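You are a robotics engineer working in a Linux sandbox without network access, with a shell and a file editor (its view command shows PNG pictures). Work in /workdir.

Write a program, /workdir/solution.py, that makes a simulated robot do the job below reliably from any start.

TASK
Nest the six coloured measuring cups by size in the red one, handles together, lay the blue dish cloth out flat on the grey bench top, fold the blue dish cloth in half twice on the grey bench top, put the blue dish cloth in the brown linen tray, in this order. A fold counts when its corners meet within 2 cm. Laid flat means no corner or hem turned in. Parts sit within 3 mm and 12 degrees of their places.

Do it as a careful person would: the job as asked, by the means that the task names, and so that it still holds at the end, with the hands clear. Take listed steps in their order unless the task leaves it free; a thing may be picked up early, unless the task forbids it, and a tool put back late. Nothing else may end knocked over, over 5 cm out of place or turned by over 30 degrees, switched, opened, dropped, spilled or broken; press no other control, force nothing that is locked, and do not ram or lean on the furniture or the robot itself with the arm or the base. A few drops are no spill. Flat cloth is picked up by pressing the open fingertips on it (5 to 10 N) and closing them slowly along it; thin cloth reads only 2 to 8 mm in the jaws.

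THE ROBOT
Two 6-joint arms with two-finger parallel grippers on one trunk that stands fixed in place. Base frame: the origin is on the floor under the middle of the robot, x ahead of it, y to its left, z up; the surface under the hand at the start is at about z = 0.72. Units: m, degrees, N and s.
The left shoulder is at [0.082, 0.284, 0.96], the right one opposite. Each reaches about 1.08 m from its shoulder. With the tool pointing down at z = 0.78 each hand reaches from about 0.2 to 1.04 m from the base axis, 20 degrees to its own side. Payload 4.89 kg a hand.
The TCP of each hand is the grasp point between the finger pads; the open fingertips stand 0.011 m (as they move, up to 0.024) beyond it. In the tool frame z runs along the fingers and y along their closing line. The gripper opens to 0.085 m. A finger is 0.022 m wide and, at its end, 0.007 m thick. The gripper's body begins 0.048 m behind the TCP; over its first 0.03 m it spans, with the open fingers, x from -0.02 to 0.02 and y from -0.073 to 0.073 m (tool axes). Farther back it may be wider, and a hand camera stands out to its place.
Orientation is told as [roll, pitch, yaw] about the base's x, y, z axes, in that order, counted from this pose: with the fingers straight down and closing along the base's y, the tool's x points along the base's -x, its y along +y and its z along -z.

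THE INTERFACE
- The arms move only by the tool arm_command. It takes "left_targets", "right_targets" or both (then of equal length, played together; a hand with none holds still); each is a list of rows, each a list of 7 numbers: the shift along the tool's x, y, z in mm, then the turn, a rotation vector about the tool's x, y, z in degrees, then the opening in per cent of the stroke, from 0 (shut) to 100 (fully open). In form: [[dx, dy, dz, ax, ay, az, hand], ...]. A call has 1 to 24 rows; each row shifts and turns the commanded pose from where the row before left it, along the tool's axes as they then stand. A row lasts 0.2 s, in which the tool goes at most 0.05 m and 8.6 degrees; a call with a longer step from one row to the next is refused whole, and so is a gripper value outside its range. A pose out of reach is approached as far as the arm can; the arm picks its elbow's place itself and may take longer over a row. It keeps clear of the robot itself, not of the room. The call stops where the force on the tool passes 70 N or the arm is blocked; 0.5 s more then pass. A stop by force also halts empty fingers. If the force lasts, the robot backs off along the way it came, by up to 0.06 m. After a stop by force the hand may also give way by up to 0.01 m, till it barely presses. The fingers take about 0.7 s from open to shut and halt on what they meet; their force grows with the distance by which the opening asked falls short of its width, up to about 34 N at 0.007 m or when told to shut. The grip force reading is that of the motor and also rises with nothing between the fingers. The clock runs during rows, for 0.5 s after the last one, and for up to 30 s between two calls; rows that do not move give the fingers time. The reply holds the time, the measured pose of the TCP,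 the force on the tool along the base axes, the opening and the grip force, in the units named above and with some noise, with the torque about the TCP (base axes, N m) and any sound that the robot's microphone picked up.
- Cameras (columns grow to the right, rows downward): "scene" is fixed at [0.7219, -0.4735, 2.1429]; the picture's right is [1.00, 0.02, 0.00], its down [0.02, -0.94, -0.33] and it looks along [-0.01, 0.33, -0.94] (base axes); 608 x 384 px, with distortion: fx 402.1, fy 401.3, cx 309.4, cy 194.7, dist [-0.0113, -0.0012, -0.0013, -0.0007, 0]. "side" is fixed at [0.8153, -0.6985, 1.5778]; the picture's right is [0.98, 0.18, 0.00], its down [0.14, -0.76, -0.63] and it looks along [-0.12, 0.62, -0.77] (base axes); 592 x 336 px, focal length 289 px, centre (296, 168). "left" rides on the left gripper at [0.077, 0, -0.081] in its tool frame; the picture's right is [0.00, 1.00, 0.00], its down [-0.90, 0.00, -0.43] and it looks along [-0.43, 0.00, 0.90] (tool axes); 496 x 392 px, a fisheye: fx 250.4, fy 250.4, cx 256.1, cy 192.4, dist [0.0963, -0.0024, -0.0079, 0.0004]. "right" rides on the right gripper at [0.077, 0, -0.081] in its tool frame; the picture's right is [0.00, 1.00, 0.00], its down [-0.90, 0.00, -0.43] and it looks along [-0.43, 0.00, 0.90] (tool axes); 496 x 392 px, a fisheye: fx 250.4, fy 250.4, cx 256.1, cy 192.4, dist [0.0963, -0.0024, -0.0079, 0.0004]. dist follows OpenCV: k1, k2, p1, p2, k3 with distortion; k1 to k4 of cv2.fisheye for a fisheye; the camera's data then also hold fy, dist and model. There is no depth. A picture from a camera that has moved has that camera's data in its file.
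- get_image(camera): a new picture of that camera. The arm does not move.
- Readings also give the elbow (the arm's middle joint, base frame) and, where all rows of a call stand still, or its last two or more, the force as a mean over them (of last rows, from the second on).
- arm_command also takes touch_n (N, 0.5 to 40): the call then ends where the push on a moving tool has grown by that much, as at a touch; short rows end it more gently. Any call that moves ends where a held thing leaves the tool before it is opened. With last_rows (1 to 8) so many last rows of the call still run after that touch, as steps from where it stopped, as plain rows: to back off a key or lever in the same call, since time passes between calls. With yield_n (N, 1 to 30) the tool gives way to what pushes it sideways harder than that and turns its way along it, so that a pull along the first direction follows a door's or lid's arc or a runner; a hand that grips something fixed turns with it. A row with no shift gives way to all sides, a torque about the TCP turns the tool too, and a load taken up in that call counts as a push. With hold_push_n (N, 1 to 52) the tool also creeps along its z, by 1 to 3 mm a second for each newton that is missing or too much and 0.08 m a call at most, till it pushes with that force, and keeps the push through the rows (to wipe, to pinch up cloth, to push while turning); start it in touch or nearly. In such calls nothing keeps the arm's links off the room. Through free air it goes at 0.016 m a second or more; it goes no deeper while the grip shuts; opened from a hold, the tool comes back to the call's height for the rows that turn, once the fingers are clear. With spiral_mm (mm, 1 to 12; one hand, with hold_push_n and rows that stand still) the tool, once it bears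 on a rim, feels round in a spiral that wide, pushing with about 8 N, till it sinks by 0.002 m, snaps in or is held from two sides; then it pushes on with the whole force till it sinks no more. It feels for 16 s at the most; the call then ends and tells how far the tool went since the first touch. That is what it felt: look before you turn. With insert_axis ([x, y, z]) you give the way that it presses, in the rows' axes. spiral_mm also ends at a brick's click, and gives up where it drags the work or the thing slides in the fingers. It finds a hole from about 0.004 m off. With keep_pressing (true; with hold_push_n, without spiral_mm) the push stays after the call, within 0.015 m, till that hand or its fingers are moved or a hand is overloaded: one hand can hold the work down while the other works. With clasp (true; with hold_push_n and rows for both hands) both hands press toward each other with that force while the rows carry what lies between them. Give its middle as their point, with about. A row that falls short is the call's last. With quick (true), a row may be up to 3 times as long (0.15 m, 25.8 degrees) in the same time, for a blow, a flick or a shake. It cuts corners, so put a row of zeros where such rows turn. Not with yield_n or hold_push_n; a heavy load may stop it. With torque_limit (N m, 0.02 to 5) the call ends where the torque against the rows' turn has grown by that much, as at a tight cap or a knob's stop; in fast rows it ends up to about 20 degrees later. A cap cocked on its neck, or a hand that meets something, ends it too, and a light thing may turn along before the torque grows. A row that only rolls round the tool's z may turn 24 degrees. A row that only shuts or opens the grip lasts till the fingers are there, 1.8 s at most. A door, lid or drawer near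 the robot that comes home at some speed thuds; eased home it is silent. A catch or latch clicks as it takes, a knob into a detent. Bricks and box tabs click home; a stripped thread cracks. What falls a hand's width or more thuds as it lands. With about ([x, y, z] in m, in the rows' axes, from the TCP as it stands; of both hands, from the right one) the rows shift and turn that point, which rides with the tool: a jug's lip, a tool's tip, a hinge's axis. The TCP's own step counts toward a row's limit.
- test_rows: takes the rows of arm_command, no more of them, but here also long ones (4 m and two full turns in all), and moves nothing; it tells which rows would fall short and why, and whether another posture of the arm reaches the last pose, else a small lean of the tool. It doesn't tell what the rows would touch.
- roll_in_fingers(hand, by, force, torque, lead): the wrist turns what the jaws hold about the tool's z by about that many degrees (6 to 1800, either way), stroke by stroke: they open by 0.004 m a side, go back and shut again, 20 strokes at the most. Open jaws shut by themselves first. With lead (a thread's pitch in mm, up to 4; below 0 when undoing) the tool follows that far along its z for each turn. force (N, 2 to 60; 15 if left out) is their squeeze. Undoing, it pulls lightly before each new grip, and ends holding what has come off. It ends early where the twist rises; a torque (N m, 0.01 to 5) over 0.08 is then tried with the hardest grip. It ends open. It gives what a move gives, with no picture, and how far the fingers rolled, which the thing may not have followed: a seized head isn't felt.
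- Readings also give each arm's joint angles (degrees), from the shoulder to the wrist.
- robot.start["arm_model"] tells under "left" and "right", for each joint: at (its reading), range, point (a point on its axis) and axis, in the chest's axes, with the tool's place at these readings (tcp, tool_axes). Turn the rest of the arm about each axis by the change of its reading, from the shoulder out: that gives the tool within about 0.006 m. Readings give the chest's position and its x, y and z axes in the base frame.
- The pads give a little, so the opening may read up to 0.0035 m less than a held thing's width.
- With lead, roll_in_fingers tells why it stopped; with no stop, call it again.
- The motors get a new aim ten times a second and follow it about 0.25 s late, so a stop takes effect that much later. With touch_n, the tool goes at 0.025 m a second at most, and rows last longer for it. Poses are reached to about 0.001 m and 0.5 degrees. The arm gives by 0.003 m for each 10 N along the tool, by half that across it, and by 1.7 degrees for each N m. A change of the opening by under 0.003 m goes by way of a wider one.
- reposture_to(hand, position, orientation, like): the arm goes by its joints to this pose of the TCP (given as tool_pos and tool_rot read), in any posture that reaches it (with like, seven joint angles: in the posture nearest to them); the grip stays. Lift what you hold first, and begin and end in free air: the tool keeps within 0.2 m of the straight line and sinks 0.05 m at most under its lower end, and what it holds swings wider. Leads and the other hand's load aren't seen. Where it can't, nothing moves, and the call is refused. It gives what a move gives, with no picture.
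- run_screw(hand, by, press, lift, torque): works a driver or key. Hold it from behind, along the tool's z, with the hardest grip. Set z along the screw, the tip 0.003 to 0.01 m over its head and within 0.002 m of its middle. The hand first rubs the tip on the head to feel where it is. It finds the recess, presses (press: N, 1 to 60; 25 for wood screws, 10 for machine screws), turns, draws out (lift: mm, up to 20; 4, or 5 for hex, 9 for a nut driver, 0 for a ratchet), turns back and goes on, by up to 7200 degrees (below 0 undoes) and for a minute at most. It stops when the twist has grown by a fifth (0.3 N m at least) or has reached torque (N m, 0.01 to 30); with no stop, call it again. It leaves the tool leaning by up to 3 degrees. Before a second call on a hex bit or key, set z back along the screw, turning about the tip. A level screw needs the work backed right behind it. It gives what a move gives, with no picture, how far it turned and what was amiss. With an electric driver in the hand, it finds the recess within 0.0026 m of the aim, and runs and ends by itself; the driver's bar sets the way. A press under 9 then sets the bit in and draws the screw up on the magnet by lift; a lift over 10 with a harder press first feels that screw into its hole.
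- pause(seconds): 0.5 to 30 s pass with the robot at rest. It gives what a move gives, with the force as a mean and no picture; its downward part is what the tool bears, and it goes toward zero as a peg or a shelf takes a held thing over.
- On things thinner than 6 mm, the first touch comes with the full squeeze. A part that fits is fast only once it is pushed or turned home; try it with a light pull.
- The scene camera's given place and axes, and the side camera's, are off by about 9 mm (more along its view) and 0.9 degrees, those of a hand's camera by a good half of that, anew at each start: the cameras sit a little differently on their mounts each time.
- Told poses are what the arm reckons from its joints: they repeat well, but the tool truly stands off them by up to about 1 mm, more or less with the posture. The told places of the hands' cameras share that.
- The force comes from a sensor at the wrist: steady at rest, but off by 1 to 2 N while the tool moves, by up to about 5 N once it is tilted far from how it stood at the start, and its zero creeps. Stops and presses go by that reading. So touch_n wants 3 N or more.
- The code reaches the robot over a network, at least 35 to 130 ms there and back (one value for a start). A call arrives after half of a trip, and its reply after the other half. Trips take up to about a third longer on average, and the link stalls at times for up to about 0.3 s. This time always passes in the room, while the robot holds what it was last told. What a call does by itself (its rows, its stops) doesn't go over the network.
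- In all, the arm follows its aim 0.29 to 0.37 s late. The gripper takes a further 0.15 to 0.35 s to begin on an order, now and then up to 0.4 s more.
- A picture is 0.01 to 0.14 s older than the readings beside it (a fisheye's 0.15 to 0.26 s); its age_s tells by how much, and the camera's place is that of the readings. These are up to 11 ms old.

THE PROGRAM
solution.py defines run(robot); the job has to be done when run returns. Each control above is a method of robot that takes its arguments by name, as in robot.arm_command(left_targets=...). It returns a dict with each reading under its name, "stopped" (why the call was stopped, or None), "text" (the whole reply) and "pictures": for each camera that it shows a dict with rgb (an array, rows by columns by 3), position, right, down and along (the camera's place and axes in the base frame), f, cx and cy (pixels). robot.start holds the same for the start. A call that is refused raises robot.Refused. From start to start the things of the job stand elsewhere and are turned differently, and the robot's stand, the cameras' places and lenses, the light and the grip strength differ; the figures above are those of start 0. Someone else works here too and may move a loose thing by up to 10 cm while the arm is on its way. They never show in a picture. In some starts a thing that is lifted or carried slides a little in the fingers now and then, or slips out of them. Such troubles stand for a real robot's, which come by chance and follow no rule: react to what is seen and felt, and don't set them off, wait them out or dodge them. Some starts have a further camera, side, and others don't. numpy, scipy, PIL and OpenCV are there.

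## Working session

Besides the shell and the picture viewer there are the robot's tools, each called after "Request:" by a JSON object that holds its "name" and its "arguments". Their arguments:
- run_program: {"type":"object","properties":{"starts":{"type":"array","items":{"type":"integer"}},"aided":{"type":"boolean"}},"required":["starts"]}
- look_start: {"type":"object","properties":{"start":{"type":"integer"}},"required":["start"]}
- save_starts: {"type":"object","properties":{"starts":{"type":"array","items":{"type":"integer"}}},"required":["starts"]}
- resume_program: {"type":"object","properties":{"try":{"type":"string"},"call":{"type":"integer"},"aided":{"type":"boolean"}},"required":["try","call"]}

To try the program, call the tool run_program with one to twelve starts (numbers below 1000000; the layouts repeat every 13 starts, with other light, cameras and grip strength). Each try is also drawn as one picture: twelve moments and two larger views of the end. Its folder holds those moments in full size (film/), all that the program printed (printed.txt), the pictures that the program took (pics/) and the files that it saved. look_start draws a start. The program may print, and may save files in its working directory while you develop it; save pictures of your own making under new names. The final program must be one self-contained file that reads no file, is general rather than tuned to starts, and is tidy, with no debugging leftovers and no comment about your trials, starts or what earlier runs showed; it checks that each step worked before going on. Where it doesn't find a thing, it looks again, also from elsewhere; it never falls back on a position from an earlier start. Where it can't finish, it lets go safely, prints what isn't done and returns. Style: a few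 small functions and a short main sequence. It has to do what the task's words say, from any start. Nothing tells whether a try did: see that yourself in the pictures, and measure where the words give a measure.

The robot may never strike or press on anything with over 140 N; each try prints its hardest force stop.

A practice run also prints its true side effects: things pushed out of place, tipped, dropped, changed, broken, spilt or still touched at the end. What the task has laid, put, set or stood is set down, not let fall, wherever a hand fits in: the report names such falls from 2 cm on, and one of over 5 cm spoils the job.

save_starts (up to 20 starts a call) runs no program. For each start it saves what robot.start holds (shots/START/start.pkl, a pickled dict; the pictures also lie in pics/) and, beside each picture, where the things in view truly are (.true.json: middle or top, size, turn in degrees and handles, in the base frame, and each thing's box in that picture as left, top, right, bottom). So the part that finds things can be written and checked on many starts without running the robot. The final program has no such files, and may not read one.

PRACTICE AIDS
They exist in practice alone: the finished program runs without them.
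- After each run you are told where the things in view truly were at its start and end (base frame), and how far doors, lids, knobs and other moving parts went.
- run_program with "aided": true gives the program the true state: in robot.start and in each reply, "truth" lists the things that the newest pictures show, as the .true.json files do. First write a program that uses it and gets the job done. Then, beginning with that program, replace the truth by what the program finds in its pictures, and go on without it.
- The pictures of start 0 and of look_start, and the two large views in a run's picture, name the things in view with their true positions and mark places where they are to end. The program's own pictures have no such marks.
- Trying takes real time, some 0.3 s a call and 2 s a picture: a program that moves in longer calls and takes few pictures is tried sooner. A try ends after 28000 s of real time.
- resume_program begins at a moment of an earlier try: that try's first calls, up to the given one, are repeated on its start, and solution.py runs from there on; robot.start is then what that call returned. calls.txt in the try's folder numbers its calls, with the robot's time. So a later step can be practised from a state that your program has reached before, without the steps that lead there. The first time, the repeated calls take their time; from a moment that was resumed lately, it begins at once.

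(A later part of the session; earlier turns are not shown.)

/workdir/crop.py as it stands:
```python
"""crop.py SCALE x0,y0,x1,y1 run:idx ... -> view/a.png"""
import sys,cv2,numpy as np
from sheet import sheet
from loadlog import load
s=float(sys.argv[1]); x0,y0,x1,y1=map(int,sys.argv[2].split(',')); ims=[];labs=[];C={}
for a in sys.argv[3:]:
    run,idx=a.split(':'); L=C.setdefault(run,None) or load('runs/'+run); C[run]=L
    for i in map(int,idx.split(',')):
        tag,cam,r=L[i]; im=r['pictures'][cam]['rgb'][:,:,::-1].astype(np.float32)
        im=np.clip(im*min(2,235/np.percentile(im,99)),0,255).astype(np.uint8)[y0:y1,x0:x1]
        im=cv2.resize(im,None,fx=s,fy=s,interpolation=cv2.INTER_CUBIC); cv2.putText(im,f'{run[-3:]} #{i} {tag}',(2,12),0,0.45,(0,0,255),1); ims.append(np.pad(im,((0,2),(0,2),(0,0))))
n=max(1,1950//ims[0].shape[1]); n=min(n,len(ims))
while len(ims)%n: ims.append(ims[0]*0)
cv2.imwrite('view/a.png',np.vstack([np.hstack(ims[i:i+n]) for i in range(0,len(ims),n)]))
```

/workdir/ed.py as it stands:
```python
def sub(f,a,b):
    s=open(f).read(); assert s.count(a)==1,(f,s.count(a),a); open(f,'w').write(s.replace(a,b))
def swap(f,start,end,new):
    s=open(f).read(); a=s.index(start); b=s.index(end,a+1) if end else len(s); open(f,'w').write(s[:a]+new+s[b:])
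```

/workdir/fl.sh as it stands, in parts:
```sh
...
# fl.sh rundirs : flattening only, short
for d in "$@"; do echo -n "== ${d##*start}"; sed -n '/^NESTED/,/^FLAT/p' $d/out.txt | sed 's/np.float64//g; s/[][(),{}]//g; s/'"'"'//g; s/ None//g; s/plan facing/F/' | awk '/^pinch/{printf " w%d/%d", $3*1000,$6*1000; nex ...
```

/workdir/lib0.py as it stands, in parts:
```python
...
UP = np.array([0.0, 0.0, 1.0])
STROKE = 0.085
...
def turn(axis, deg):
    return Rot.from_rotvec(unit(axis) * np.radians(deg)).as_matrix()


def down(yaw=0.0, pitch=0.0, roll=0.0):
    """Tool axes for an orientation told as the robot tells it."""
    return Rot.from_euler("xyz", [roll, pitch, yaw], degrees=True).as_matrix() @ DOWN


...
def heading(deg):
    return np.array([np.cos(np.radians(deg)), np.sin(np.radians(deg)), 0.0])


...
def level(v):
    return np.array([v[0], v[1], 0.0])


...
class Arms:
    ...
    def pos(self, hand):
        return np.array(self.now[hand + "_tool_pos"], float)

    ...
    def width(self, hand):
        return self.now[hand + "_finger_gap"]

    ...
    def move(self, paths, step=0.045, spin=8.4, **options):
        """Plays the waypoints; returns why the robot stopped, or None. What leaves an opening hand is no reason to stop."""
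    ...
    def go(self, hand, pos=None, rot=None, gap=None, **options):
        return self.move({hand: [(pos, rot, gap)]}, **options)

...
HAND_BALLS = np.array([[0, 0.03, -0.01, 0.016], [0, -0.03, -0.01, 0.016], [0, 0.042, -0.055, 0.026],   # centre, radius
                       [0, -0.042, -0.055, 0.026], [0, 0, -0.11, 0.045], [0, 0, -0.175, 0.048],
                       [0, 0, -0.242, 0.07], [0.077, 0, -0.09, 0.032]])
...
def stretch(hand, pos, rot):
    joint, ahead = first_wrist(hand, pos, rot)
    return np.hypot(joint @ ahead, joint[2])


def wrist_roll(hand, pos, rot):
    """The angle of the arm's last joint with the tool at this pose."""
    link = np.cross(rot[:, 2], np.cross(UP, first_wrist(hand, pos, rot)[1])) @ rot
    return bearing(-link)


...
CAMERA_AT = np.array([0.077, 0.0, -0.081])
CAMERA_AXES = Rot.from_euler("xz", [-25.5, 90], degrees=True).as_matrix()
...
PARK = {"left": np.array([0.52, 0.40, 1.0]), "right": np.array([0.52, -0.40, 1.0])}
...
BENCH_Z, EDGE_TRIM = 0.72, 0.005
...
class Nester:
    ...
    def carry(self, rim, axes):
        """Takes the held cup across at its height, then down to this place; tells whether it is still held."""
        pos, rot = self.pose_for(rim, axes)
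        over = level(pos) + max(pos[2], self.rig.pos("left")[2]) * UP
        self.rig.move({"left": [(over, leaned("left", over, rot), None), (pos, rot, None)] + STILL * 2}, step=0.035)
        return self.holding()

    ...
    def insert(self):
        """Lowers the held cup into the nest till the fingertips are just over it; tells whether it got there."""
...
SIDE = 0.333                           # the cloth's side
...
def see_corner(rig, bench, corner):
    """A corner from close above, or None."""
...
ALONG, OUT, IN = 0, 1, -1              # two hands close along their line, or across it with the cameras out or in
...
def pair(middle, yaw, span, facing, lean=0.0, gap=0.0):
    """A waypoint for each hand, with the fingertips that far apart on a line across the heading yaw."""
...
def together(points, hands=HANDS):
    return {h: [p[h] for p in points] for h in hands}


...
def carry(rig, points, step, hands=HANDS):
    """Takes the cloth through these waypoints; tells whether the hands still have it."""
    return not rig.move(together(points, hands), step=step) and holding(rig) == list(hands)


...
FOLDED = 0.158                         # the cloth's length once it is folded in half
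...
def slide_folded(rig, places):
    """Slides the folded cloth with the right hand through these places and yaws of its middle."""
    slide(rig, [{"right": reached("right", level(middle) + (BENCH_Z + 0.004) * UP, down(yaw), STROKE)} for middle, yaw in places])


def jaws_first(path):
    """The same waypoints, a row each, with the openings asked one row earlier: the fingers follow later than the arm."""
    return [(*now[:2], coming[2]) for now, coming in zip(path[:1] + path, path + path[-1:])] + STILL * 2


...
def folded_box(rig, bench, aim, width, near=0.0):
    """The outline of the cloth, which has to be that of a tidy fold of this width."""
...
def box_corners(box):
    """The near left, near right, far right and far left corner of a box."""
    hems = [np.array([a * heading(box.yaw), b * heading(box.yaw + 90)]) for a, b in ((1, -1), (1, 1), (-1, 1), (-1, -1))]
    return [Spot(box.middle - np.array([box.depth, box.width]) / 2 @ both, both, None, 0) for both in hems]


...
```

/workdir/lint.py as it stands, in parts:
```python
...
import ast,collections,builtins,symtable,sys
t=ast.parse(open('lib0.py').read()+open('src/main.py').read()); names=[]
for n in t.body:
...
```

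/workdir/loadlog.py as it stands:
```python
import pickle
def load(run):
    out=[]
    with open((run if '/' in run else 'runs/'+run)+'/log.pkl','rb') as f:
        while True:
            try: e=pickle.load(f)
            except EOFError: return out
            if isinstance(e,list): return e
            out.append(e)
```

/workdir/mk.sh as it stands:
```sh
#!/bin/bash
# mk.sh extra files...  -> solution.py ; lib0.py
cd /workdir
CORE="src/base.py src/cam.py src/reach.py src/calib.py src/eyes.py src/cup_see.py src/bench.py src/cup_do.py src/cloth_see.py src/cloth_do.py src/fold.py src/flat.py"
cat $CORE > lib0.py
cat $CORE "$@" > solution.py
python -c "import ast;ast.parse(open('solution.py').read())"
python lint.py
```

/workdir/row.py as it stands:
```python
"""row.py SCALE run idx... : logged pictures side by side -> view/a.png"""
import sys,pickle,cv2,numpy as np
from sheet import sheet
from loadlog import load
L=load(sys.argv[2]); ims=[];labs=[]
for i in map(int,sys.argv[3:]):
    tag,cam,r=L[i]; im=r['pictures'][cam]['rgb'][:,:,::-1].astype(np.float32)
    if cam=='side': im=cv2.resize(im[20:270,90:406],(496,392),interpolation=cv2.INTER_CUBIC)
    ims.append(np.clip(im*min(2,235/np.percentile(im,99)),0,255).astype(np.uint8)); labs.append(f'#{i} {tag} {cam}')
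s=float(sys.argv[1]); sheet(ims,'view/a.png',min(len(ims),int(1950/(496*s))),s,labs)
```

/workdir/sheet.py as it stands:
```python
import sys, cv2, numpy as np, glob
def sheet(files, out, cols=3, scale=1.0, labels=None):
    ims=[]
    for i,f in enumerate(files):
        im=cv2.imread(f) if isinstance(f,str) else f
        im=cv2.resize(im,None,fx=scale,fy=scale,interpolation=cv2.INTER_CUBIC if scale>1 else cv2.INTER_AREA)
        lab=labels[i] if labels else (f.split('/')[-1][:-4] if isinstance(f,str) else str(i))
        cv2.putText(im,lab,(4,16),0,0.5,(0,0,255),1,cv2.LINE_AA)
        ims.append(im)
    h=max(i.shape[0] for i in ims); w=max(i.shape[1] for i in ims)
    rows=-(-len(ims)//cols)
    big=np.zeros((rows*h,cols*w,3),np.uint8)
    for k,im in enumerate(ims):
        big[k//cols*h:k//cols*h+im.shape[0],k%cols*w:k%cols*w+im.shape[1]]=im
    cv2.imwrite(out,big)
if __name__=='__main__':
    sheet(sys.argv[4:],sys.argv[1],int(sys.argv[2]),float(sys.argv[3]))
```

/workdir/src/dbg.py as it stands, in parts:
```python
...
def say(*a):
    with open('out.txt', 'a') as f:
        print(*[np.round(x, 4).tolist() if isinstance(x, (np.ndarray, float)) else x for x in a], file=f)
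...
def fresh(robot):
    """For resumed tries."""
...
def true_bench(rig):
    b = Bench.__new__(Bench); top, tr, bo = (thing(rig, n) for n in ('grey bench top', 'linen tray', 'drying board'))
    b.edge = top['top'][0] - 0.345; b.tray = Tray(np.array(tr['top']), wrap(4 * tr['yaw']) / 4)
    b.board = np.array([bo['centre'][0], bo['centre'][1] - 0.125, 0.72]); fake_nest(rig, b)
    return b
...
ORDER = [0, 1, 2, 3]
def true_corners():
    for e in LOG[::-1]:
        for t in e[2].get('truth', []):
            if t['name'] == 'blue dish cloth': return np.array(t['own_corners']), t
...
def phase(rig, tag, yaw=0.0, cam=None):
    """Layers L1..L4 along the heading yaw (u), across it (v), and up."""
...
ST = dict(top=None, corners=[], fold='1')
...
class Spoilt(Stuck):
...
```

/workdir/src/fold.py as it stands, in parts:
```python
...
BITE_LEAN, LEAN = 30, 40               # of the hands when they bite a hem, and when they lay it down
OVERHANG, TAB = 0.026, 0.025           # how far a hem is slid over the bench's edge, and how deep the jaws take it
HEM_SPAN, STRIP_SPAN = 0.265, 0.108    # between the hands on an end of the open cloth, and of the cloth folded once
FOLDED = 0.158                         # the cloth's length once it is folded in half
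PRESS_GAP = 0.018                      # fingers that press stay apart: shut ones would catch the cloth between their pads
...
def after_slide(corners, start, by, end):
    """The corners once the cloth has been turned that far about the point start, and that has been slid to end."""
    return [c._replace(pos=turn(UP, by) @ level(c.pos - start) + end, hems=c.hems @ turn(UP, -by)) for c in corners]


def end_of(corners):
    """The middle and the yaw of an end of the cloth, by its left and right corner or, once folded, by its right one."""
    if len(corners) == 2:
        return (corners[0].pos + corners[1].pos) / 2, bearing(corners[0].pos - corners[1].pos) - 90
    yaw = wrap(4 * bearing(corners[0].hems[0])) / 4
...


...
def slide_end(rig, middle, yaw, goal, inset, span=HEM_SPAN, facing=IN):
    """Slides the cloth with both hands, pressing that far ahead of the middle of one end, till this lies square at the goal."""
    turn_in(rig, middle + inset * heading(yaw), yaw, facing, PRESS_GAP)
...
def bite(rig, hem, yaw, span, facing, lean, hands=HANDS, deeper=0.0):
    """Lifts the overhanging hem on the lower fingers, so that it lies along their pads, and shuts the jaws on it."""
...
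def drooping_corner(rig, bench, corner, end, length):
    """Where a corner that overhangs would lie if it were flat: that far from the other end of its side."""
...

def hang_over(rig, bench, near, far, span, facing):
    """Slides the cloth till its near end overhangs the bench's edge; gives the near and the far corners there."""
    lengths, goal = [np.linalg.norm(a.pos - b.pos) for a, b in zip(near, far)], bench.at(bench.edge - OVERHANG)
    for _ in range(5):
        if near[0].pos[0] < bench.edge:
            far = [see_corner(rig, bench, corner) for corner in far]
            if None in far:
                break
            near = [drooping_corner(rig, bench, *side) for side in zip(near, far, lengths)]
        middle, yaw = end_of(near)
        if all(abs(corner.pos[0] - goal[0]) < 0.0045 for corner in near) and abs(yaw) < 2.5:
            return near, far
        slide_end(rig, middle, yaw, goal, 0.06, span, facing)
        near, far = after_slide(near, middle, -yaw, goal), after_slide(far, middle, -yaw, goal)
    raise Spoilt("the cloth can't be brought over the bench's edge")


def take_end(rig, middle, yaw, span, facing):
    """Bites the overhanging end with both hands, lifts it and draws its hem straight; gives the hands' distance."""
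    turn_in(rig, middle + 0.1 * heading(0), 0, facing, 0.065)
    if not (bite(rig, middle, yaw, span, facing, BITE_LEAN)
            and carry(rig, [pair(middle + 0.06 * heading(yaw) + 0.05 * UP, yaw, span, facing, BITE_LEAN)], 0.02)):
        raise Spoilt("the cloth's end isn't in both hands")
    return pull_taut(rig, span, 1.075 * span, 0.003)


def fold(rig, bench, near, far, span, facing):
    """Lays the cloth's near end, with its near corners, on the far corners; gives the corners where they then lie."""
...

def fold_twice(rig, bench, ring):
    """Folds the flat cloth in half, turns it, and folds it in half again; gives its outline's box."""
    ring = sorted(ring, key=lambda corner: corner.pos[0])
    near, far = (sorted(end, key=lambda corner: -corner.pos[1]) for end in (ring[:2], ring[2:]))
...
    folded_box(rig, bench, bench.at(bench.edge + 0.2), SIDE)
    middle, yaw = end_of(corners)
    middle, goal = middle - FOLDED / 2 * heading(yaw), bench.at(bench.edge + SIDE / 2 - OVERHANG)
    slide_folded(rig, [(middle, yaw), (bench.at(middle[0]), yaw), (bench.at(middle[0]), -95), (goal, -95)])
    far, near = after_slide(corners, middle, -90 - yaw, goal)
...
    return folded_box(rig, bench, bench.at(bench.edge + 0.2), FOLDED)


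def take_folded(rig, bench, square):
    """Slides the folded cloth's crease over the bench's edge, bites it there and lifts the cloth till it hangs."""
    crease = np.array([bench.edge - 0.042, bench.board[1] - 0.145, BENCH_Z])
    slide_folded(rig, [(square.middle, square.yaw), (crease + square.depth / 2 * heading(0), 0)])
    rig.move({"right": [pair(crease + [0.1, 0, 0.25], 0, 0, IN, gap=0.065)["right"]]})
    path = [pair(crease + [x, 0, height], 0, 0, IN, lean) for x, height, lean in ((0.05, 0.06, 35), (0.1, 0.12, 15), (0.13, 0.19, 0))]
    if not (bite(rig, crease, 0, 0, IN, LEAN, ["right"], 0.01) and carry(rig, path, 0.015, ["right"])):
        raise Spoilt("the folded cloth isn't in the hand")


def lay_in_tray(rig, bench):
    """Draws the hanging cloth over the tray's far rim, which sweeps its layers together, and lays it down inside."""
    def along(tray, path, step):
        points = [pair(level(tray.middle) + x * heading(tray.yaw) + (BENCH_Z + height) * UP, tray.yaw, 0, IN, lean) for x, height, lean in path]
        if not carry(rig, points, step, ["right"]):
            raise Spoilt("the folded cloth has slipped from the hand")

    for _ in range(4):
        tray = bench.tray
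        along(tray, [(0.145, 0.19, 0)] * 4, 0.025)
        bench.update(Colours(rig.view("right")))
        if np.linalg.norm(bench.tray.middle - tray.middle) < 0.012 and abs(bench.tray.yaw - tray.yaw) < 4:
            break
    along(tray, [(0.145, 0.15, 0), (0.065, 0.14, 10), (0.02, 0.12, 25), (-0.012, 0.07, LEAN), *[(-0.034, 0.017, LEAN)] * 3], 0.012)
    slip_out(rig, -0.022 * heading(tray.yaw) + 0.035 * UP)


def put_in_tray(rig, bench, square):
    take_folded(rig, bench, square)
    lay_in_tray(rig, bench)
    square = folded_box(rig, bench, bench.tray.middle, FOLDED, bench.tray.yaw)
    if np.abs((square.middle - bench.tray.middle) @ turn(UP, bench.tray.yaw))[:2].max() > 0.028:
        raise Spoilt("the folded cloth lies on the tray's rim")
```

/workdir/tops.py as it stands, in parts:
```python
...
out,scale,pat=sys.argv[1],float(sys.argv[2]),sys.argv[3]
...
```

View /workdir/view/a.png

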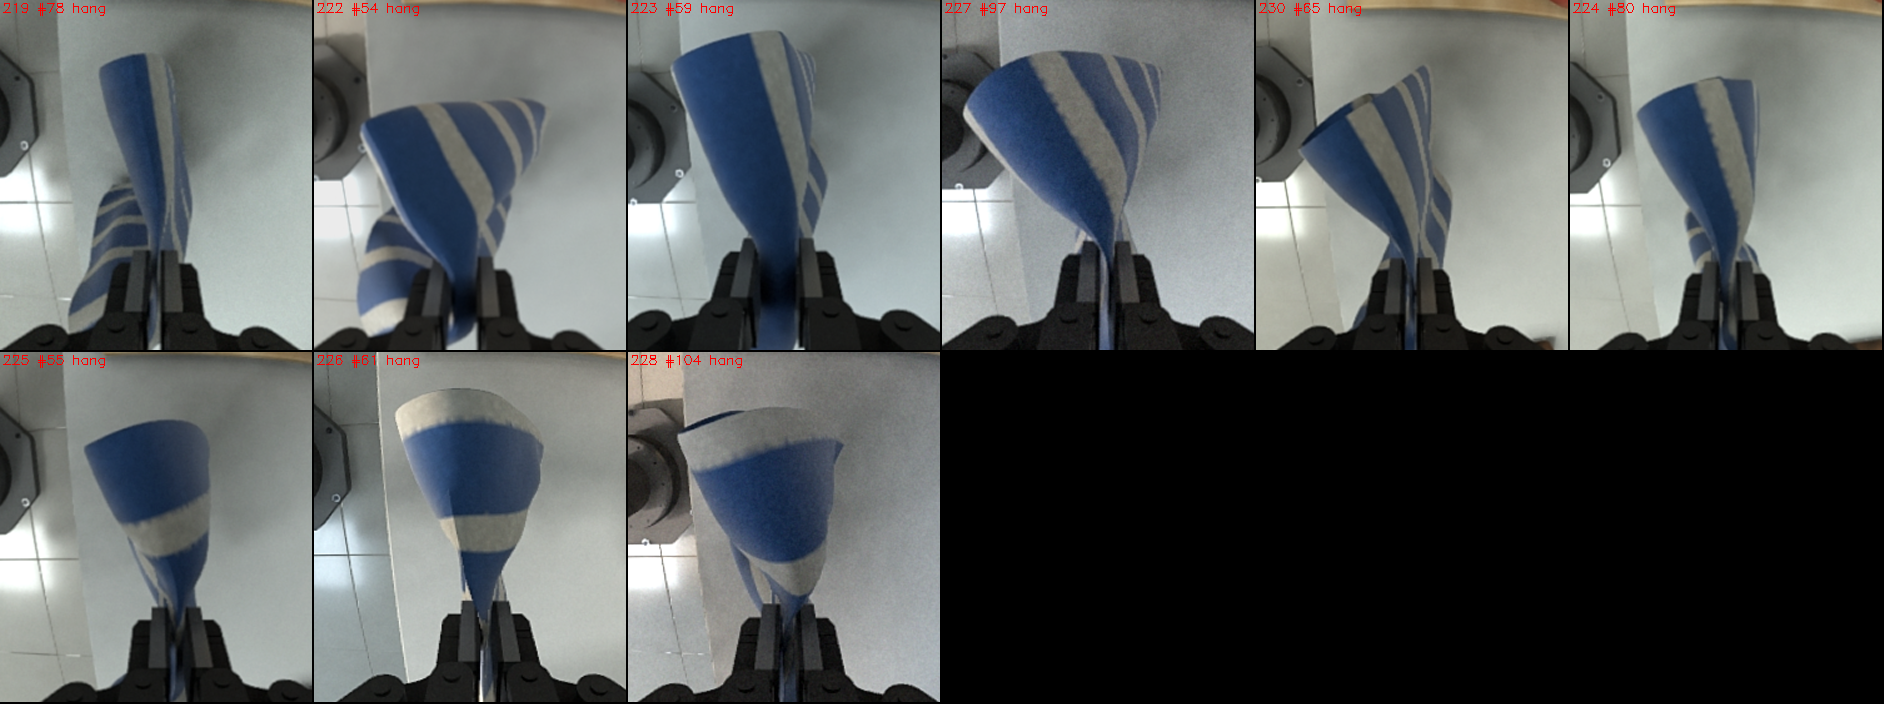

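```bash
cd /workdir; python - <<'EOF'
import re,ast,numpy as np
for d in ['051_start208']+['052_start%d'%s for s in (219,222,223,224,225,226,227,228,230)]:
    L=open('runs/'+d+'/out.txt').read().split('\n')
    for i,l in enumerate(L):
        if l.startswith('BOX') and 'fold2' in L[i+1]:
            m=re.match(r'BOX box (\[.*?\]) yaw (\S+) depth (\S+) width (\S+) filled \S+ (.*)',l); mid=np.array(ast.literal_eval(m[1])); yaw=np.radians(float(m[2])); c=np.array(ast.literal_eval(m[5]))
            u=(c[:,:2]-mid)@[np.cos(yaw),np.sin(yaw)]; low=np.argsort(c[:,2])
            print(d,'depth',m[3],'corner from assumed crease',np.round((u[low]+float(m[3])/2)*1000),'yaw',m[2])
EOF
python tops.py view/a.png 1.0 box runs/052_start{219,222,227,230,224,225} 2>&1 | tail -1; cat tops.py
```

```text
051_start208 depth 0.167 corner from assumed crease [167. 165. 167. 158.] yaw -1.8
052_start219 depth 0.146 corner from assumed crease [155. 159. 153. 153.] yaw 1.6
052_start222 depth 0.146 corner from assumed crease [163. 163. 160. 156.] yaw -3.2
052_start223 depth 0.146 corner from assumed crease [165. 164. 161. 156.] yaw -4.1
052_start224 depth 0.164 corner from assumed crease [166. 167. 163. 157.] yaw -1.7
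052_start225 depth 0.167 corner from assumed crease [165. 165. 160. 160.] yaw -2.0
052_start226 depth 0.167 corner from assumed crease [163. 167. 162. 151.] yaw -1.4
052_start227 depth 0.163 corner from assumed crease [168. 165. 162. 155.] yaw -2.9
052_start228 depth 0.169 corner from assumed crease [165. 163. 167. 158.] yaw -2.3
052_start230 depth 0.163 corner from assumed crease [162. 161. 156. 151.] yaw -2.0
import sys,glob,cv2,numpy as np
# tops.py OUT SCALE pattern rundirs : one row per run
out,scale,pat=sys.argv[1],float(sys.argv[2]),sys.argv[3]
rows=[]
for d in sys.argv[4:]:
    fs=sorted(f for p in pat.split(',') for f in glob.glob(d+'/top_*_'+p+'.png')); r=[]
    for f in fs:
        im=cv2.resize(cv2.imread(f),(int(281*scale),)*2,interpolation=cv2.INTER_AREA)
        cv2.putText(im,d.split('start')[-1]+' '+f.split('top_')[-1][:-4],(2,12),0,0.42,(0,0,255),1); r.append(im)
    if r: rows.append(np.hstack(r))
W=1900; lines=[]
for r in rows:
    for k in range(0,r.shape[1],W//r.shape[0]*r.shape[0]):
        part=r[:,k:k+W//r.shape[0]*r.shape[0]]
        if lines and lines[-1].shape[1]+part.shape[1]+8<=W and k==0: lines[-1]=np.hstack([lines[-1],np.full((part.shape[0],8,3),255,np.uint8),part])
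        else: lines.append(part)
w=max(l.shape[1] for l in lines)
cv2.imwrite(out,np.vstack([np.pad(l,((0,2),(0,w-l.shape[1]),(0,0))) for l in lines]))
```

```bash
cd /workdir; python crop.py 2.2 180,50,340,210 052_start219:77 052_start222:53 052_start223:58 052_start227:96 052_start230:64 052_start224:79 052_start225:54 052_start226:60 052_start228:103 051_start208:2; awk '$3+0>425 || 1' runs/052_start222/calls.txt | sed -n '205,240p' | cut -c1-100
```

```text
205 413.2 s arm_command
206 414.6 s arm_command
207 414.7 s get_image
208 418.2 s arm_command
209 418.3 s get_image
210 423.1 s arm_command
211 423.1 s get_image
212 428.8 s arm_command
213 432.3 s arm_command
214 432.4 s get_image
215 435.0 s arm_command
216 435.1 s get_image
217 437.9 s arm_command
218 443.4 s arm_command
219 444.4 s arm_command
220 445.7 s arm_command
221 448.7 s arm_command
222 451.8 s arm_command
223 453.5 s arm_command
224 459.2 s arm_command
225 463.1 s arm_command
226 463.2 s get_image
227 468.7 s arm_command
228 469.6 s arm_command
229 469.6 s get_image
230 475.2 s arm_command
231 477.1 s arm_command
232 477.2 s get_image
233 482.7 s arm_command
234 486.3 s arm_command
235 486.4 s get_image
236 489.0 s arm_command
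237 491.8 s arm_command
238 491.9 s get_image
239 494.4 s arm_command
240 494.5 s get_image
```

View /workdir/view/a.png

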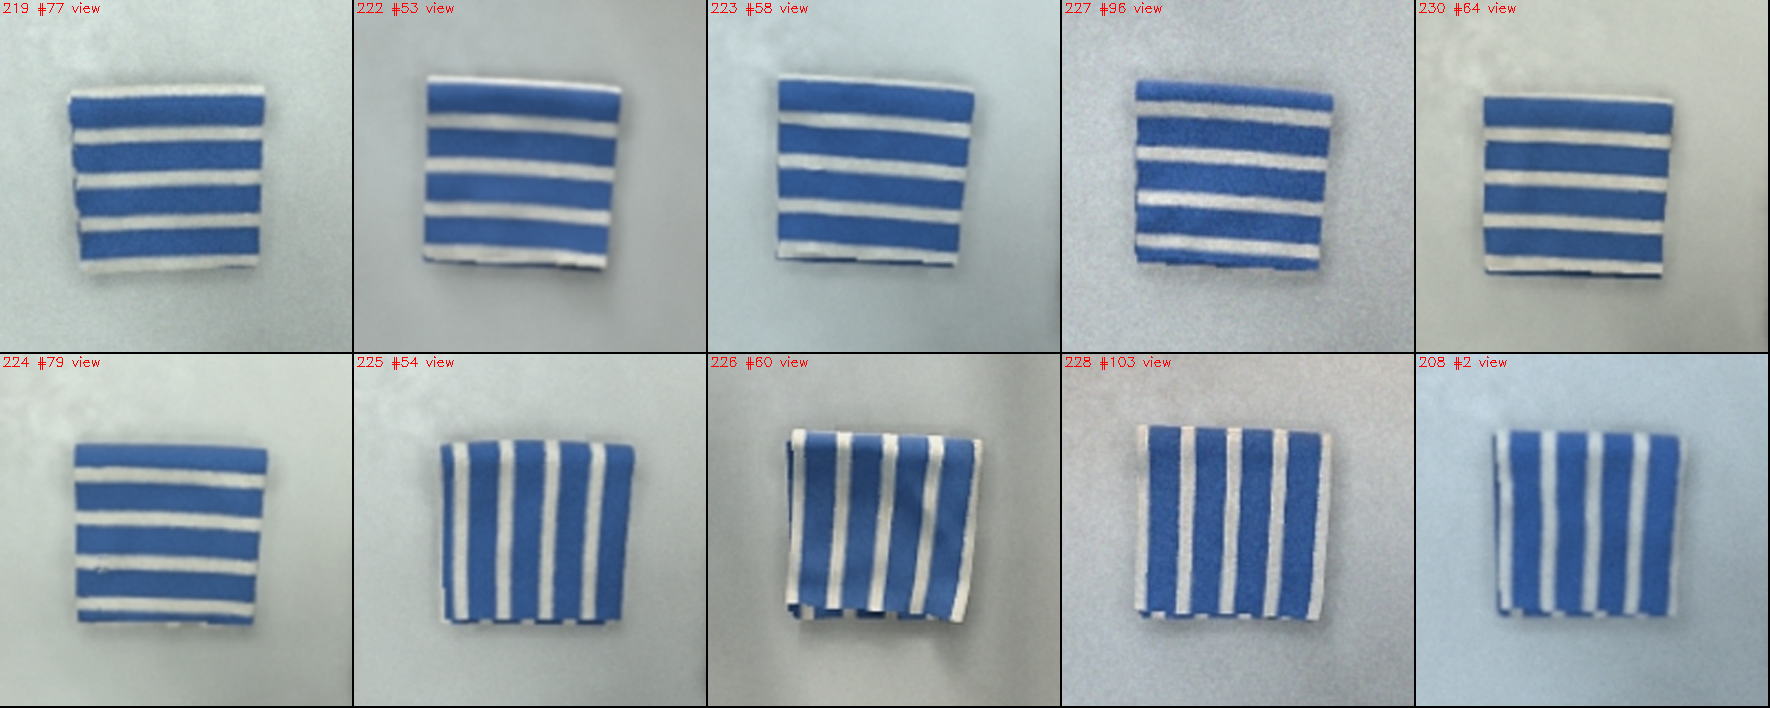

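```bash
cd /workdir; cat > src/expN.py <<'EOF'

def watch(rig, crease):
    """Left camera looks along the bench's edge at the crease."""
    rot = turn([1, 0, 0], -52) @ down(90)
    eye = crease + [0.0, 0.25, 0.06]
    rig.move({'left': [(eye - rot @ CAMERA_AT + 0.1 * UP, rot, STROKE), (eye - rot @ CAMERA_AT, rot, STROKE)]})
def slow_bite(rig, hem, lean, deeper, low=-0.029):
    def at(depth, height, gap=0.08):
        across = np.cos(np.radians(lean)) * heading(0) + np.sin(np.radians(lean)) * UP
        return pair(level(hem) + depth * heading(0) + (BENCH_Z + height) * UP + gap / 2 * across, 0, 0, IN, lean, gap)
    R = ['right']
    rig.move(together([at(0.05, 0.18), at(-0.016, 0.06), *[at(-0.016, low)] * 2], R)); phase(rig, 'down', 0, 'left')
    rig.move(together([at(0.012 + deeper, low)], R), step=0.008); phase(rig, 'under', 0, 'left')
    path = [at(deeper + np.interp(gap, [0.028, 0.06], [0.024, 0.012]), np.interp(gap, [0.028, 0.08], [0.014, low]), gap) for gap in np.linspace(0.08, 0, 21)]
    for a in range(0, 20, 4):
        rig.move({h: jaws_first(p) for h, p in together(path[a:a + 5], R).items()}); phase(rig, 'g%d_' % (rig.width('right') * 1000), 0, 'left')
def run(robot):
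    rig = fresh(robot); bench = true_bench(rig); ST['fold'] = '2'
    square = folded_box(rig, bench, bench.at(bench.edge + 0.2), FOLDED)
    ORDER[:] = np.argsort(true_corners()[0][:, 2])[[1, 0, 3, 2]]
    crease = np.array([bench.edge - 0.042, bench.board[1] - 0.145, BENCH_Z])
    slide_folded(rig, [(square.middle, square.yaw), (crease + square.depth / 2 * heading(0), 0)])
    rig.move({"right": [pair(crease + [0.1, 0, 0.25], 0, 0, IN, gap=0.065)["right"]]})
    watch(rig, crease + [0.03, 0, 0]); phase(rig, 'slid', 0, 'left'); say(true_corners()[0], true_corners()[1])
    slow_bite(rig, crease, 40, 0.01)
    for x, height, lean in ((0.05, 0.06, 35), (0.1, 0.12, 15), (0.13, 0.19, 0)):
        carry(rig, [pair(crease + [x, 0, height], 0, 0, IN, lean)], 0.015, ['right']); phase(rig, 'up', 0, 'left')
EOF
./mk.sh src/dbg.py src/expN.py 2>&1 | grep -v CLASH; python - <<'EOF'
import sys; sys.path.insert(0,'/workdir')
from lib0 import *
crease=np.array([0.432,0.025,0.72])
rot = turn([1, 0, 0], -52) @ down(90); eye = crease + [0.0, 0.25, 0.06]; pos=eye-rot@CAMERA_AT
print(pos, rot[:,2], (rot@CAMERA_AXES)[:,2], stretch('left',pos,rot), wrist_roll('left',pos,rot))
print((pos+HAND_BALLS[:,:3]@rot.T).round(3))
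EOF
```

```text
unused ['nest_cups', 'fold_twice', 'put_in_tray', 'lay_flat', 'STEPS', 'do_job']
[0.432      0.25857706 0.66945459] [ 0.         -0.78801075 -0.61566148] [ 4.00815152e-17 -4.46197813e-01 -8.94934362e-01] 0.2768794662979649 52.177676958712865
[[0.402 0.266 0.676]
 [0.462 0.266 0.676]
 [0.39  0.302 0.703]
 [0.474 0.302 0.703]
 [0.432 0.345 0.737]
 [0.432 0.396 0.777]
 [0.432 0.449 0.818]
 [0.432 0.282 0.786]]
```

```bash
cd /workdir; python - <<'EOF'
from ed import *
sub('src/expN.py',"turn([1, 0, 0], -52) @ down(90)","turn([1, 0, 0], -72) @ down(90)")
sub('src/expN.py',"crease + [0.0, 0.25, 0.06]","crease + [0.0, 0.26, 0.14]")
EOF
./mk.sh src/dbg.py src/expN.py >/dev/null; python - <<'EOF'
import sys; sys.path.insert(0,'/workdir')
from lib0 import *
crease=np.array([0.432,0.025,0.72])
for a in (-72,):
  rot = turn([1, 0, 0], a) @ down(90); eye = crease + [0.0, 0.26, 0.14]; pos=eye-rot@CAMERA_AT
  print(pos, rot[:,2], (rot@CAMERA_AXES)[:,2], stretch('left',pos,rot), wrist_roll('left',pos,rot))
  print((pos+HAND_BALLS[:,:3]@rot.T).round(3))
EOF
```

```text
[0.432      0.23175873 0.76173827] [ 0.         -0.95105652 -0.30901699] [ 4.00815152e-17 -7.25374371e-01 -6.88354576e-01] 0.2948522894686463 30.79829692377638
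[[0.402 0.241 0.765]
 [0.462 0.241 0.765]
 [0.39  0.284 0.779]
 [0.474 0.284 0.779]
 [0.432 0.336 0.796]
 [0.432 0.398 0.816]
 [0.432 0.462 0.837]
 [0.432 0.294 0.863]]
```

Request:
{"name": "resume_program", "arguments": {"try": "052_start222", "call": 216, "aided": true}}

```text
start 222: the program ran to its end; ended at 484 s after 33 calls; force stops 0; side effects: striped cloth is still touched; picture: runs/053_start222/film.png
truly, at the start (base frame, m): orange nesting cup middle [0.764, 0.463, 0.75], turned 46.0 degrees; yellow nesting cup middle [0.519, 0.34, 0.76], turned -90.0 degrees; green nesting cup middle [0.827, 0.186, 0.76], turned -31.0 degrees; blue nesting cup middle [0.623, 0.336, 0.76], turned -90.0 degrees; purple nesting cup middle [0.571, 0.255, 0.76], turned 90.0 degrees; blue dish cloth middle [0.612, -0.096, 0.741], its own corners [[0.55, -0.092, 0.721], [0.564, -0.186, 0.721], [0.636, -0.17, 0.721], [0.697, 0.012, 0.721]], 22% lying open; grey bench top top [0.789, -0.04, 0.72], turned -90.0 degrees; linen tray top [0.718, -0.419, 0.725], turned -90.0 degrees; red nesting cup middle [0.675, 0.245, 0.76], turned 90.0 degrees; drying board middle [0.644, 0.295, 0.726], turned -90.0 degrees; brown linen tray middle [0.718, -0.419, 0.735], turned -90.0 degrees
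truly, at the end (base frame, m): orange nesting cup middle [0.675, 0.248, 0.764], turned 90.0 degrees; yellow nesting cup middle [0.675, 0.25, 0.768], turned 90.0 degrees; green nesting cup middle [0.675, 0.252, 0.772], turned 90.0 degrees; blue nesting cup middle [0.675, 0.254, 0.776], turned 90.0 degrees; purple nesting cup middle [0.675, 0.256, 0.78], turned 90.0 degrees; blue dish cloth middle [0.533, 0.019, 0.821], its own corners [[0.486, 0.001, 0.736], [0.537, -0.039, 0.783], [0.56, -0.026, 0.723], [0.561, -0.038, 0.721]], 12% lying open; grey bench top top [0.789, -0.04, 0.72], turned -90.0 degrees; linen tray top [0.718, -0.419, 0.725], turned -90.0 degrees; drying board middle [0.644, 0.295, 0.726], turned -90.0 degrees; red nesting cup middle [0.675, 0.245, 0.76], turned 90.0 degrees
```

```bash
cd /workdir; grep -v '^SEE' runs/053_start222/out.txt | sed 's/np.float64//g' | cut -c1-400; python row.py 0.95 runs/053_start222 3 4 5 6 7 8 9 10 11 12 13
```

```text
BOX box [0.648, -0.064] yaw -3.4 depth 0.146 width 0.170 filled 0.96 [[0.733, -0.155, 0.721], [0.726, -0.153, 0.725], [0.73, -0.151, 0.724], [0.733, -0.154, 0.723]]
PH #2 fold2     2   -2   1 |   -5    0   5 |   -1    2   4 |    2   -1   3 | 8 [85.0, 85.0] 0.737 442.7
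PH #3 slid      3   -1   3 |    3   -2   1 |   -5    0   5 |   -1    3   4 | 9 [85.0, 65.1] 0.737 460.6
[[0.568, -0.06, 0.721], [0.56, -0.058, 0.725], [0.564, -0.055, 0.724], [0.568, -0.059, 0.723]] {'name': 'blue dish cloth', 'centre': [0.486, 0.022, 0.72], 'corners': [[0.414, -0.059, 0.696], [0.568, -0.06, 0.721], [0.568, 0.108, 0.722], [0.414, 0.11, 0.708]], 'top_z': 0.737, 'own_corners': [[0.568, -0.06, 0.721], [0.56, -0.058, 0.725], [0.564, -0.055, 0.724], [0.568, -0.059, 0.723]], 'lies_open': 
PH #4 down      3   -1   3 |    3   -2   1 |   -5    0   5 |   -1    3   4 | 9 [85.0, 80.3] 0.737 463.8
PH #5 under     3   -1   3 |    3   -2   1 |   -5    0   5 |   -1    3   4 | 9 [85.0, 80.3] 0.737 465.6
PH #6 g64_      3   -1   3 |    3   -2   1 |   -5    0   5 |   -1    3   4 | 9 [85.0, 64.0] 0.736 468.4
PH #7 g48_      3   -1   3 |    3   -2   1 |   -5    0   5 |    0    3   4 | 9 [85.0, 48.0] 0.745 470.7
PH #8 g32_      3   -1   3 |    3   -2   1 |   -5    0   5 |    0    3   4 | 9 [85.0, 32.0] 0.754 473.1
PH #9 g16_      3   -1   3 |    3   -2   1 |   -5    0   5 |    0    2   4 | 9 [85.0, 16.4] 0.756 475.9
PH #10 g11_      3   -1   3 |    3   -2   1 |   -6    1   5 |   -1    2   4 | 11 [85.0, 11.3] 0.75 478.5
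PH #11 up        5   -1   3 |    5   -2   1 |  -12    0   5 |    1    2   4 | 18 [85.0, 10.9] 0.795 480.1
PH #12 up        8   -2   3 |    8   -3   1 |  -19    2  10 |    3    2   4 | 29 [85.0, 10.9] 0.858 482.1
PH #13 up       25  -13   1 |  -49   29  15 |   -1  -13  62 |   24   -2   3 | 86 [85.0, 10.5] 0.929 484.1
```

View /workdir/view/a.png

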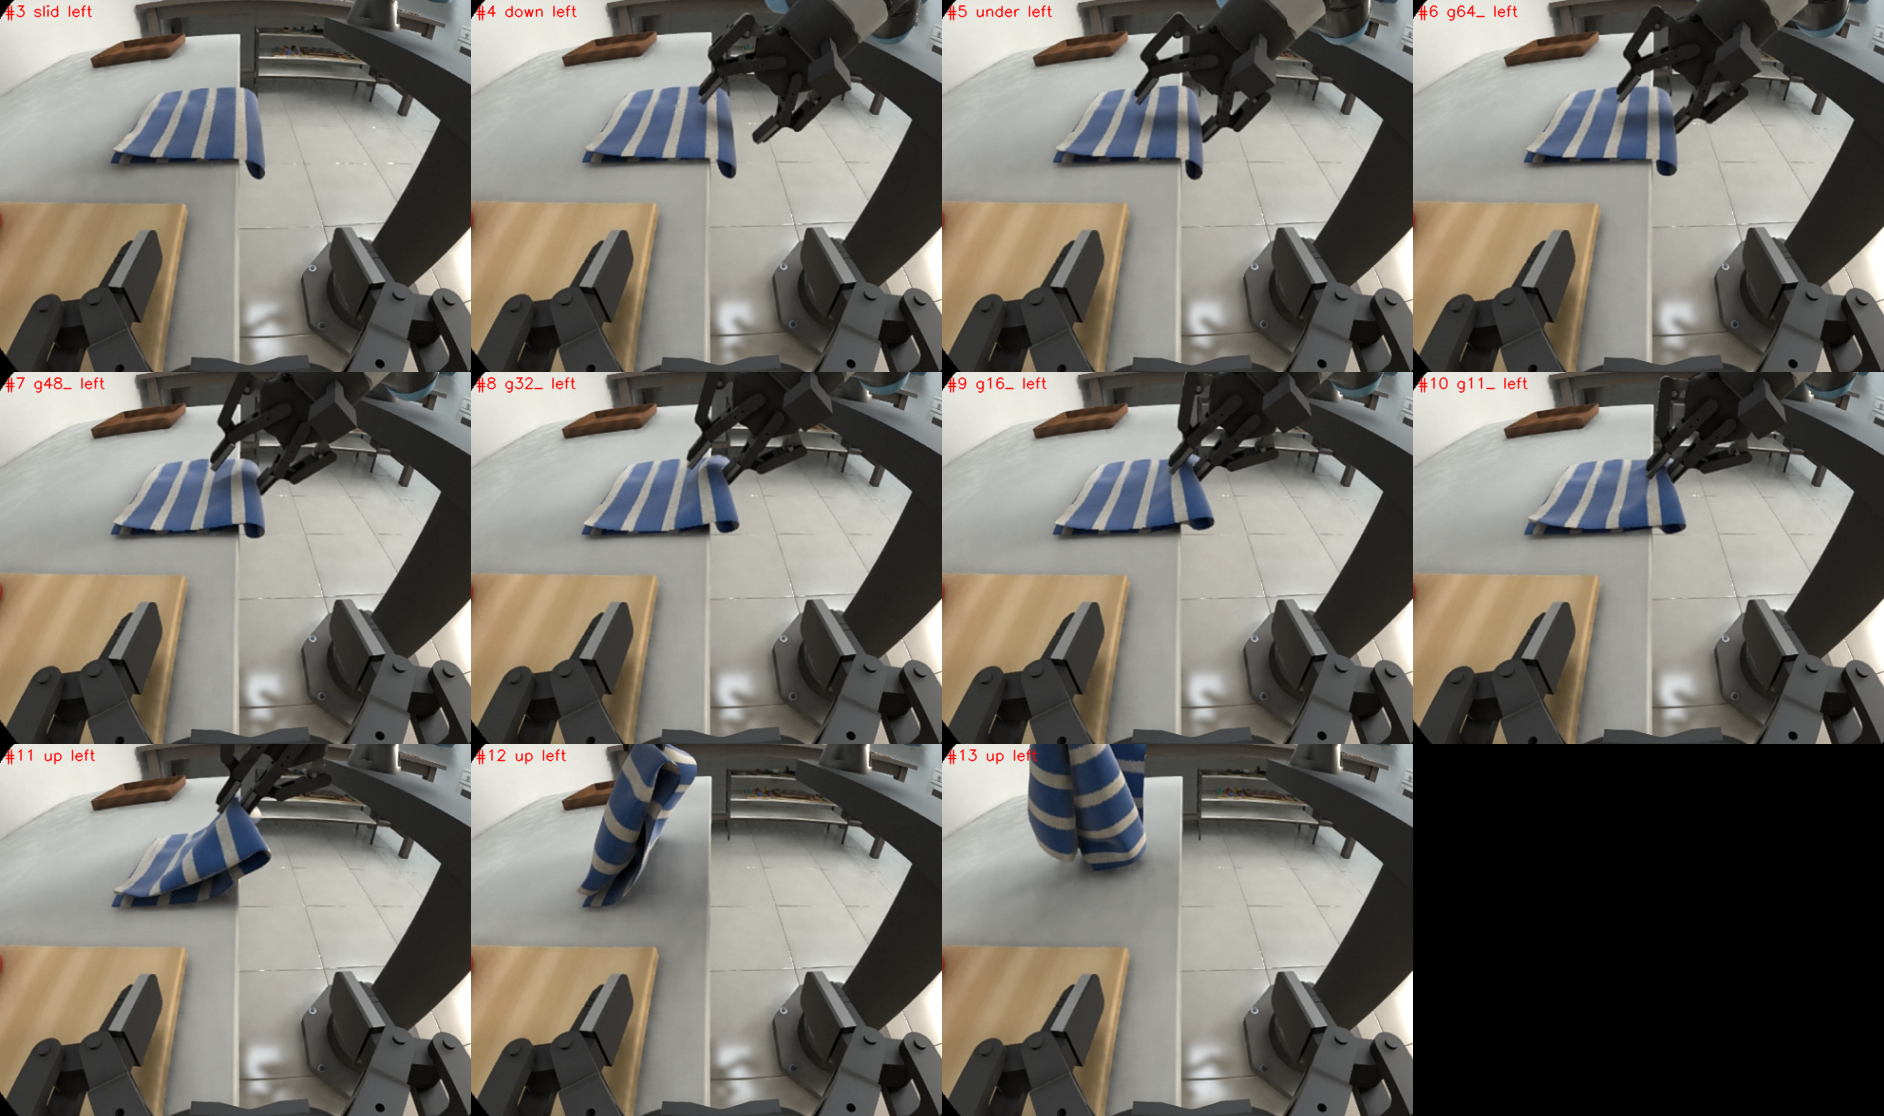

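```bash
cd /workdir
python - <<'EOF'
from ed import *
f='src/fold.py'
sub(f,'''FOLDED = 0.158                         # the cloth's length once it is folded in half''','''FOLDED = 0.158                         # the length of the cloth's blue part once it is folded in half''')
swap(f,'def hang_over','def take_end','''def hang_over(rig, bench, near, far, span, facing):
    """Slides the cloth till its near end overhangs the bench's edge; gives the near and the far corners there."""
    lengths, goal = [np.linalg.norm(a.pos - b.pos) for a, b in zip(near, far)], bench.at(bench.edge - OVERHANG)
    for _ in range(5):
        if near[0].pos[0] < bench.edge:
            far = [see_corner(rig, bench, corner) for corner in far]
            if None in far:
                break
            near = [drooping_corner(rig, bench, *side) for side in zip(near, far, lengths)]
        middle, yaw = end_of(near)
        if all(abs(corner.pos[0] - goal[0]) < 0.005 for corner in near) and abs(yaw) < 4:
            return near, far
        slide_end(rig, middle, yaw, goal, 0.06 if middle[0] > goal[0] - 0.003 else SIDE - 0.06, span, facing)
        near, far = after_slide(near, middle, -yaw, goal), after_slide(far, middle, -yaw, goal)
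    raise Spoilt("the cloth can't be brought over the bench's edge")


''')
swap(f,'def fold_twice','def lay_in_tray','''def fold_twice(rig, bench, ring):
    """Folds the flat cloth in half, turns it, and folds it in half again; gives the middle and the yaw of the square."""
    ring = sorted(ring, key=lambda corner: corner.pos[0])
    near, far = (sorted(end, key=lambda corner: -corner.pos[1]) for end in (ring[:2], ring[2:]))
    corners = fold(rig, bench, near, far, HEM_SPAN, IN)
    folded_box(rig, bench, bench.at(bench.edge + 0.2), SIDE)
    middle, yaw = end_of(corners)
    middle, goal = middle - SIDE / 4 * heading(yaw), bench.at(bench.edge + SIDE / 2 - OVERHANG + 0.004)
    slide_folded(rig, [(middle, yaw), (bench.at(middle[0]), yaw), (bench.at(middle[0]), -92), (goal, -92)])
    far, near = after_slide(corners, middle, -90 - yaw, goal)
    corner, = fold(rig, bench, [near], [far], STRIP_SPAN, OUT)
    yaw = folded_box(rig, bench, bench.at(bench.edge + 0.2), FOLDED).yaw
    return corner.pos + SIDE / 4 * (heading(yaw + 90) - heading(yaw)), yaw


def take_folded(rig, bench, middle, yaw):
    """Slides the folded cloth's crease over the bench's edge, bites it there and lifts the cloth till it hangs."""
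    crease = np.array([bench.edge - 0.031, bench.board[1] - 0.145, BENCH_Z])
    slide_folded(rig, [(middle, yaw), (crease + SIDE / 4 * heading(0), 0)])
    rig.move({"right": [pair(crease + [0.1, 0, 0.25], 0, 0, IN, gap=0.065)["right"]]})
    path = [pair(crease + [x, 0, height], 0, 0, IN, lean) for x, height, lean in ((0.05, 0.06, 35), (0.1, 0.12, 15), (0.13, 0.19, 0))]
    if not (bite(rig, crease, 0, 0, IN, LEAN, ["right"], 0.009) and carry(rig, path, 0.015, ["right"])):
        raise Spoilt("the folded cloth isn't in the hand")


''')
sub(f,'''def put_in_tray(rig, bench, square):
    take_folded(rig, bench, square)''','''def put_in_tray(rig, bench, middle, yaw):
    take_folded(rig, bench, middle, yaw)''')
sub('src/main.py','put_in_tray(rig, bench, square)','put_in_tray(rig, bench, *square)')
swap('src/expN.py','def run(robot)',None,'''def run(robot):
    rig = fresh(robot); bench = true_bench(rig); ST['fold'] = '2'
    square = folded_box(rig, bench, bench.at(bench.edge + 0.2), FOLDED)
    ORDER[:] = np.argsort(true_corners()[0][:, 2])[[1, 0, 3, 2]]
    yaw = square.yaw; corner = see_corner(rig, bench, box_corners(square)[2])
    middle = corner.pos + SIDE / 4 * (heading(yaw + 90) - heading(yaw))
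    crease = np.array([bench.edge - PN['over'], bench.board[1] - 0.145, BENCH_Z])
    slide_folded(rig, [(middle, yaw), (crease + SIDE / 4 * heading(0), 0)])
    rig.move({"right": [pair(crease + [0.1, 0, 0.25], 0, 0, IN, gap=0.065)["right"]]})
    watch(rig, crease + [0.03, 0, 0]); phase(rig, 'slid', 0, 'left'); say(true_corners()[1]['corners'])
    slow_bite(rig, crease, 40, PN['deeper'])
    for x, height, lean in ((0.05, 0.06, 35), (0.1, 0.12, 15), (0.13, 0.19, 0)):
        carry(rig, [pair(crease + [x, 0, height], 0, 0, IN, lean)], 0.015, ['right']); phase(rig, 'up', 0, 'left')
    rig.go('left', rig.pos('left') + 0.15 * UP); rig.go('left', PARK['left'], down())
    ST['fold'] = 'T'; lay_in_tray(rig, bench)
    try: folded_box(rig, bench, bench.tray.middle, FOLDED, bench.tray.yaw)
    except Spoilt: pass
PN = dict(over=0.031, deeper=0.009)
''')
EOF
./mk.sh src/dbg.py src/expN.py | grep -v 'CLASH\|unused'
```

```text
(no output)
```

Request:
{"name": "resume_program", "arguments": {"try": "052_start222", "call": 216, "aided": true}}

```text
start 222: the program ran to its end; ended at 515 s after 45 calls; force stops 0; side effects: none; picture: runs/054_start222/film.png
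truly, at the start (base frame, m): orange nesting cup middle [0.764, 0.463, 0.75], turned 46.0 degrees; yellow nesting cup middle [0.519, 0.34, 0.76], turned -90.0 degrees; green nesting cup middle [0.827, 0.186, 0.76], turned -31.0 degrees; blue nesting cup middle [0.623, 0.336, 0.76], turned -90.0 degrees; purple nesting cup middle [0.571, 0.255, 0.76], turned 90.0 degrees; blue dish cloth middle [0.612, -0.096, 0.741], its own corners [[0.55, -0.092, 0.721], [0.564, -0.186, 0.721], [0.636, -0.17, 0.721], [0.697, 0.012, 0.721]], 22% lying open; grey bench top top [0.789, -0.04, 0.72], turned -90.0 degrees; linen tray top [0.718, -0.419, 0.725], turned -90.0 degrees; red nesting cup middle [0.675, 0.245, 0.76], turned 90.0 degrees; drying board middle [0.644, 0.295, 0.726], turned -90.0 degrees; brown linen tray middle [0.718, -0.419, 0.735], turned -90.0 degrees
truly, at the end (base frame, m): orange nesting cup middle [0.675, 0.248, 0.764], turned 90.0 degrees; yellow nesting cup middle [0.675, 0.25, 0.768], turned 90.0 degrees; green nesting cup middle [0.675, 0.252, 0.772], turned 90.0 degrees; blue nesting cup middle [0.675, 0.254, 0.776], turned 90.0 degrees; purple nesting cup middle [0.675, 0.256, 0.78], turned 90.0 degrees; blue dish cloth middle [0.745, -0.423, 0.739], its own corners [[0.803, -0.409, 0.726], [0.803, -0.507, 0.726], [0.825, -0.5, 0.755], [0.826, -0.494, 0.754]], 26% lying open; grey bench top top [0.789, -0.04, 0.72], turned -90.0 degrees; linen tray top [0.718, -0.419, 0.725], turned -90.0 degrees; drying board middle [0.644, 0.295, 0.726], turned -90.0 degrees; red nesting cup middle [0.675, 0.245, 0.76], turned 90.0 degrees; brown linen tray middle [0.718, -0.419, 0.735], turned -90.0 degrees
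```

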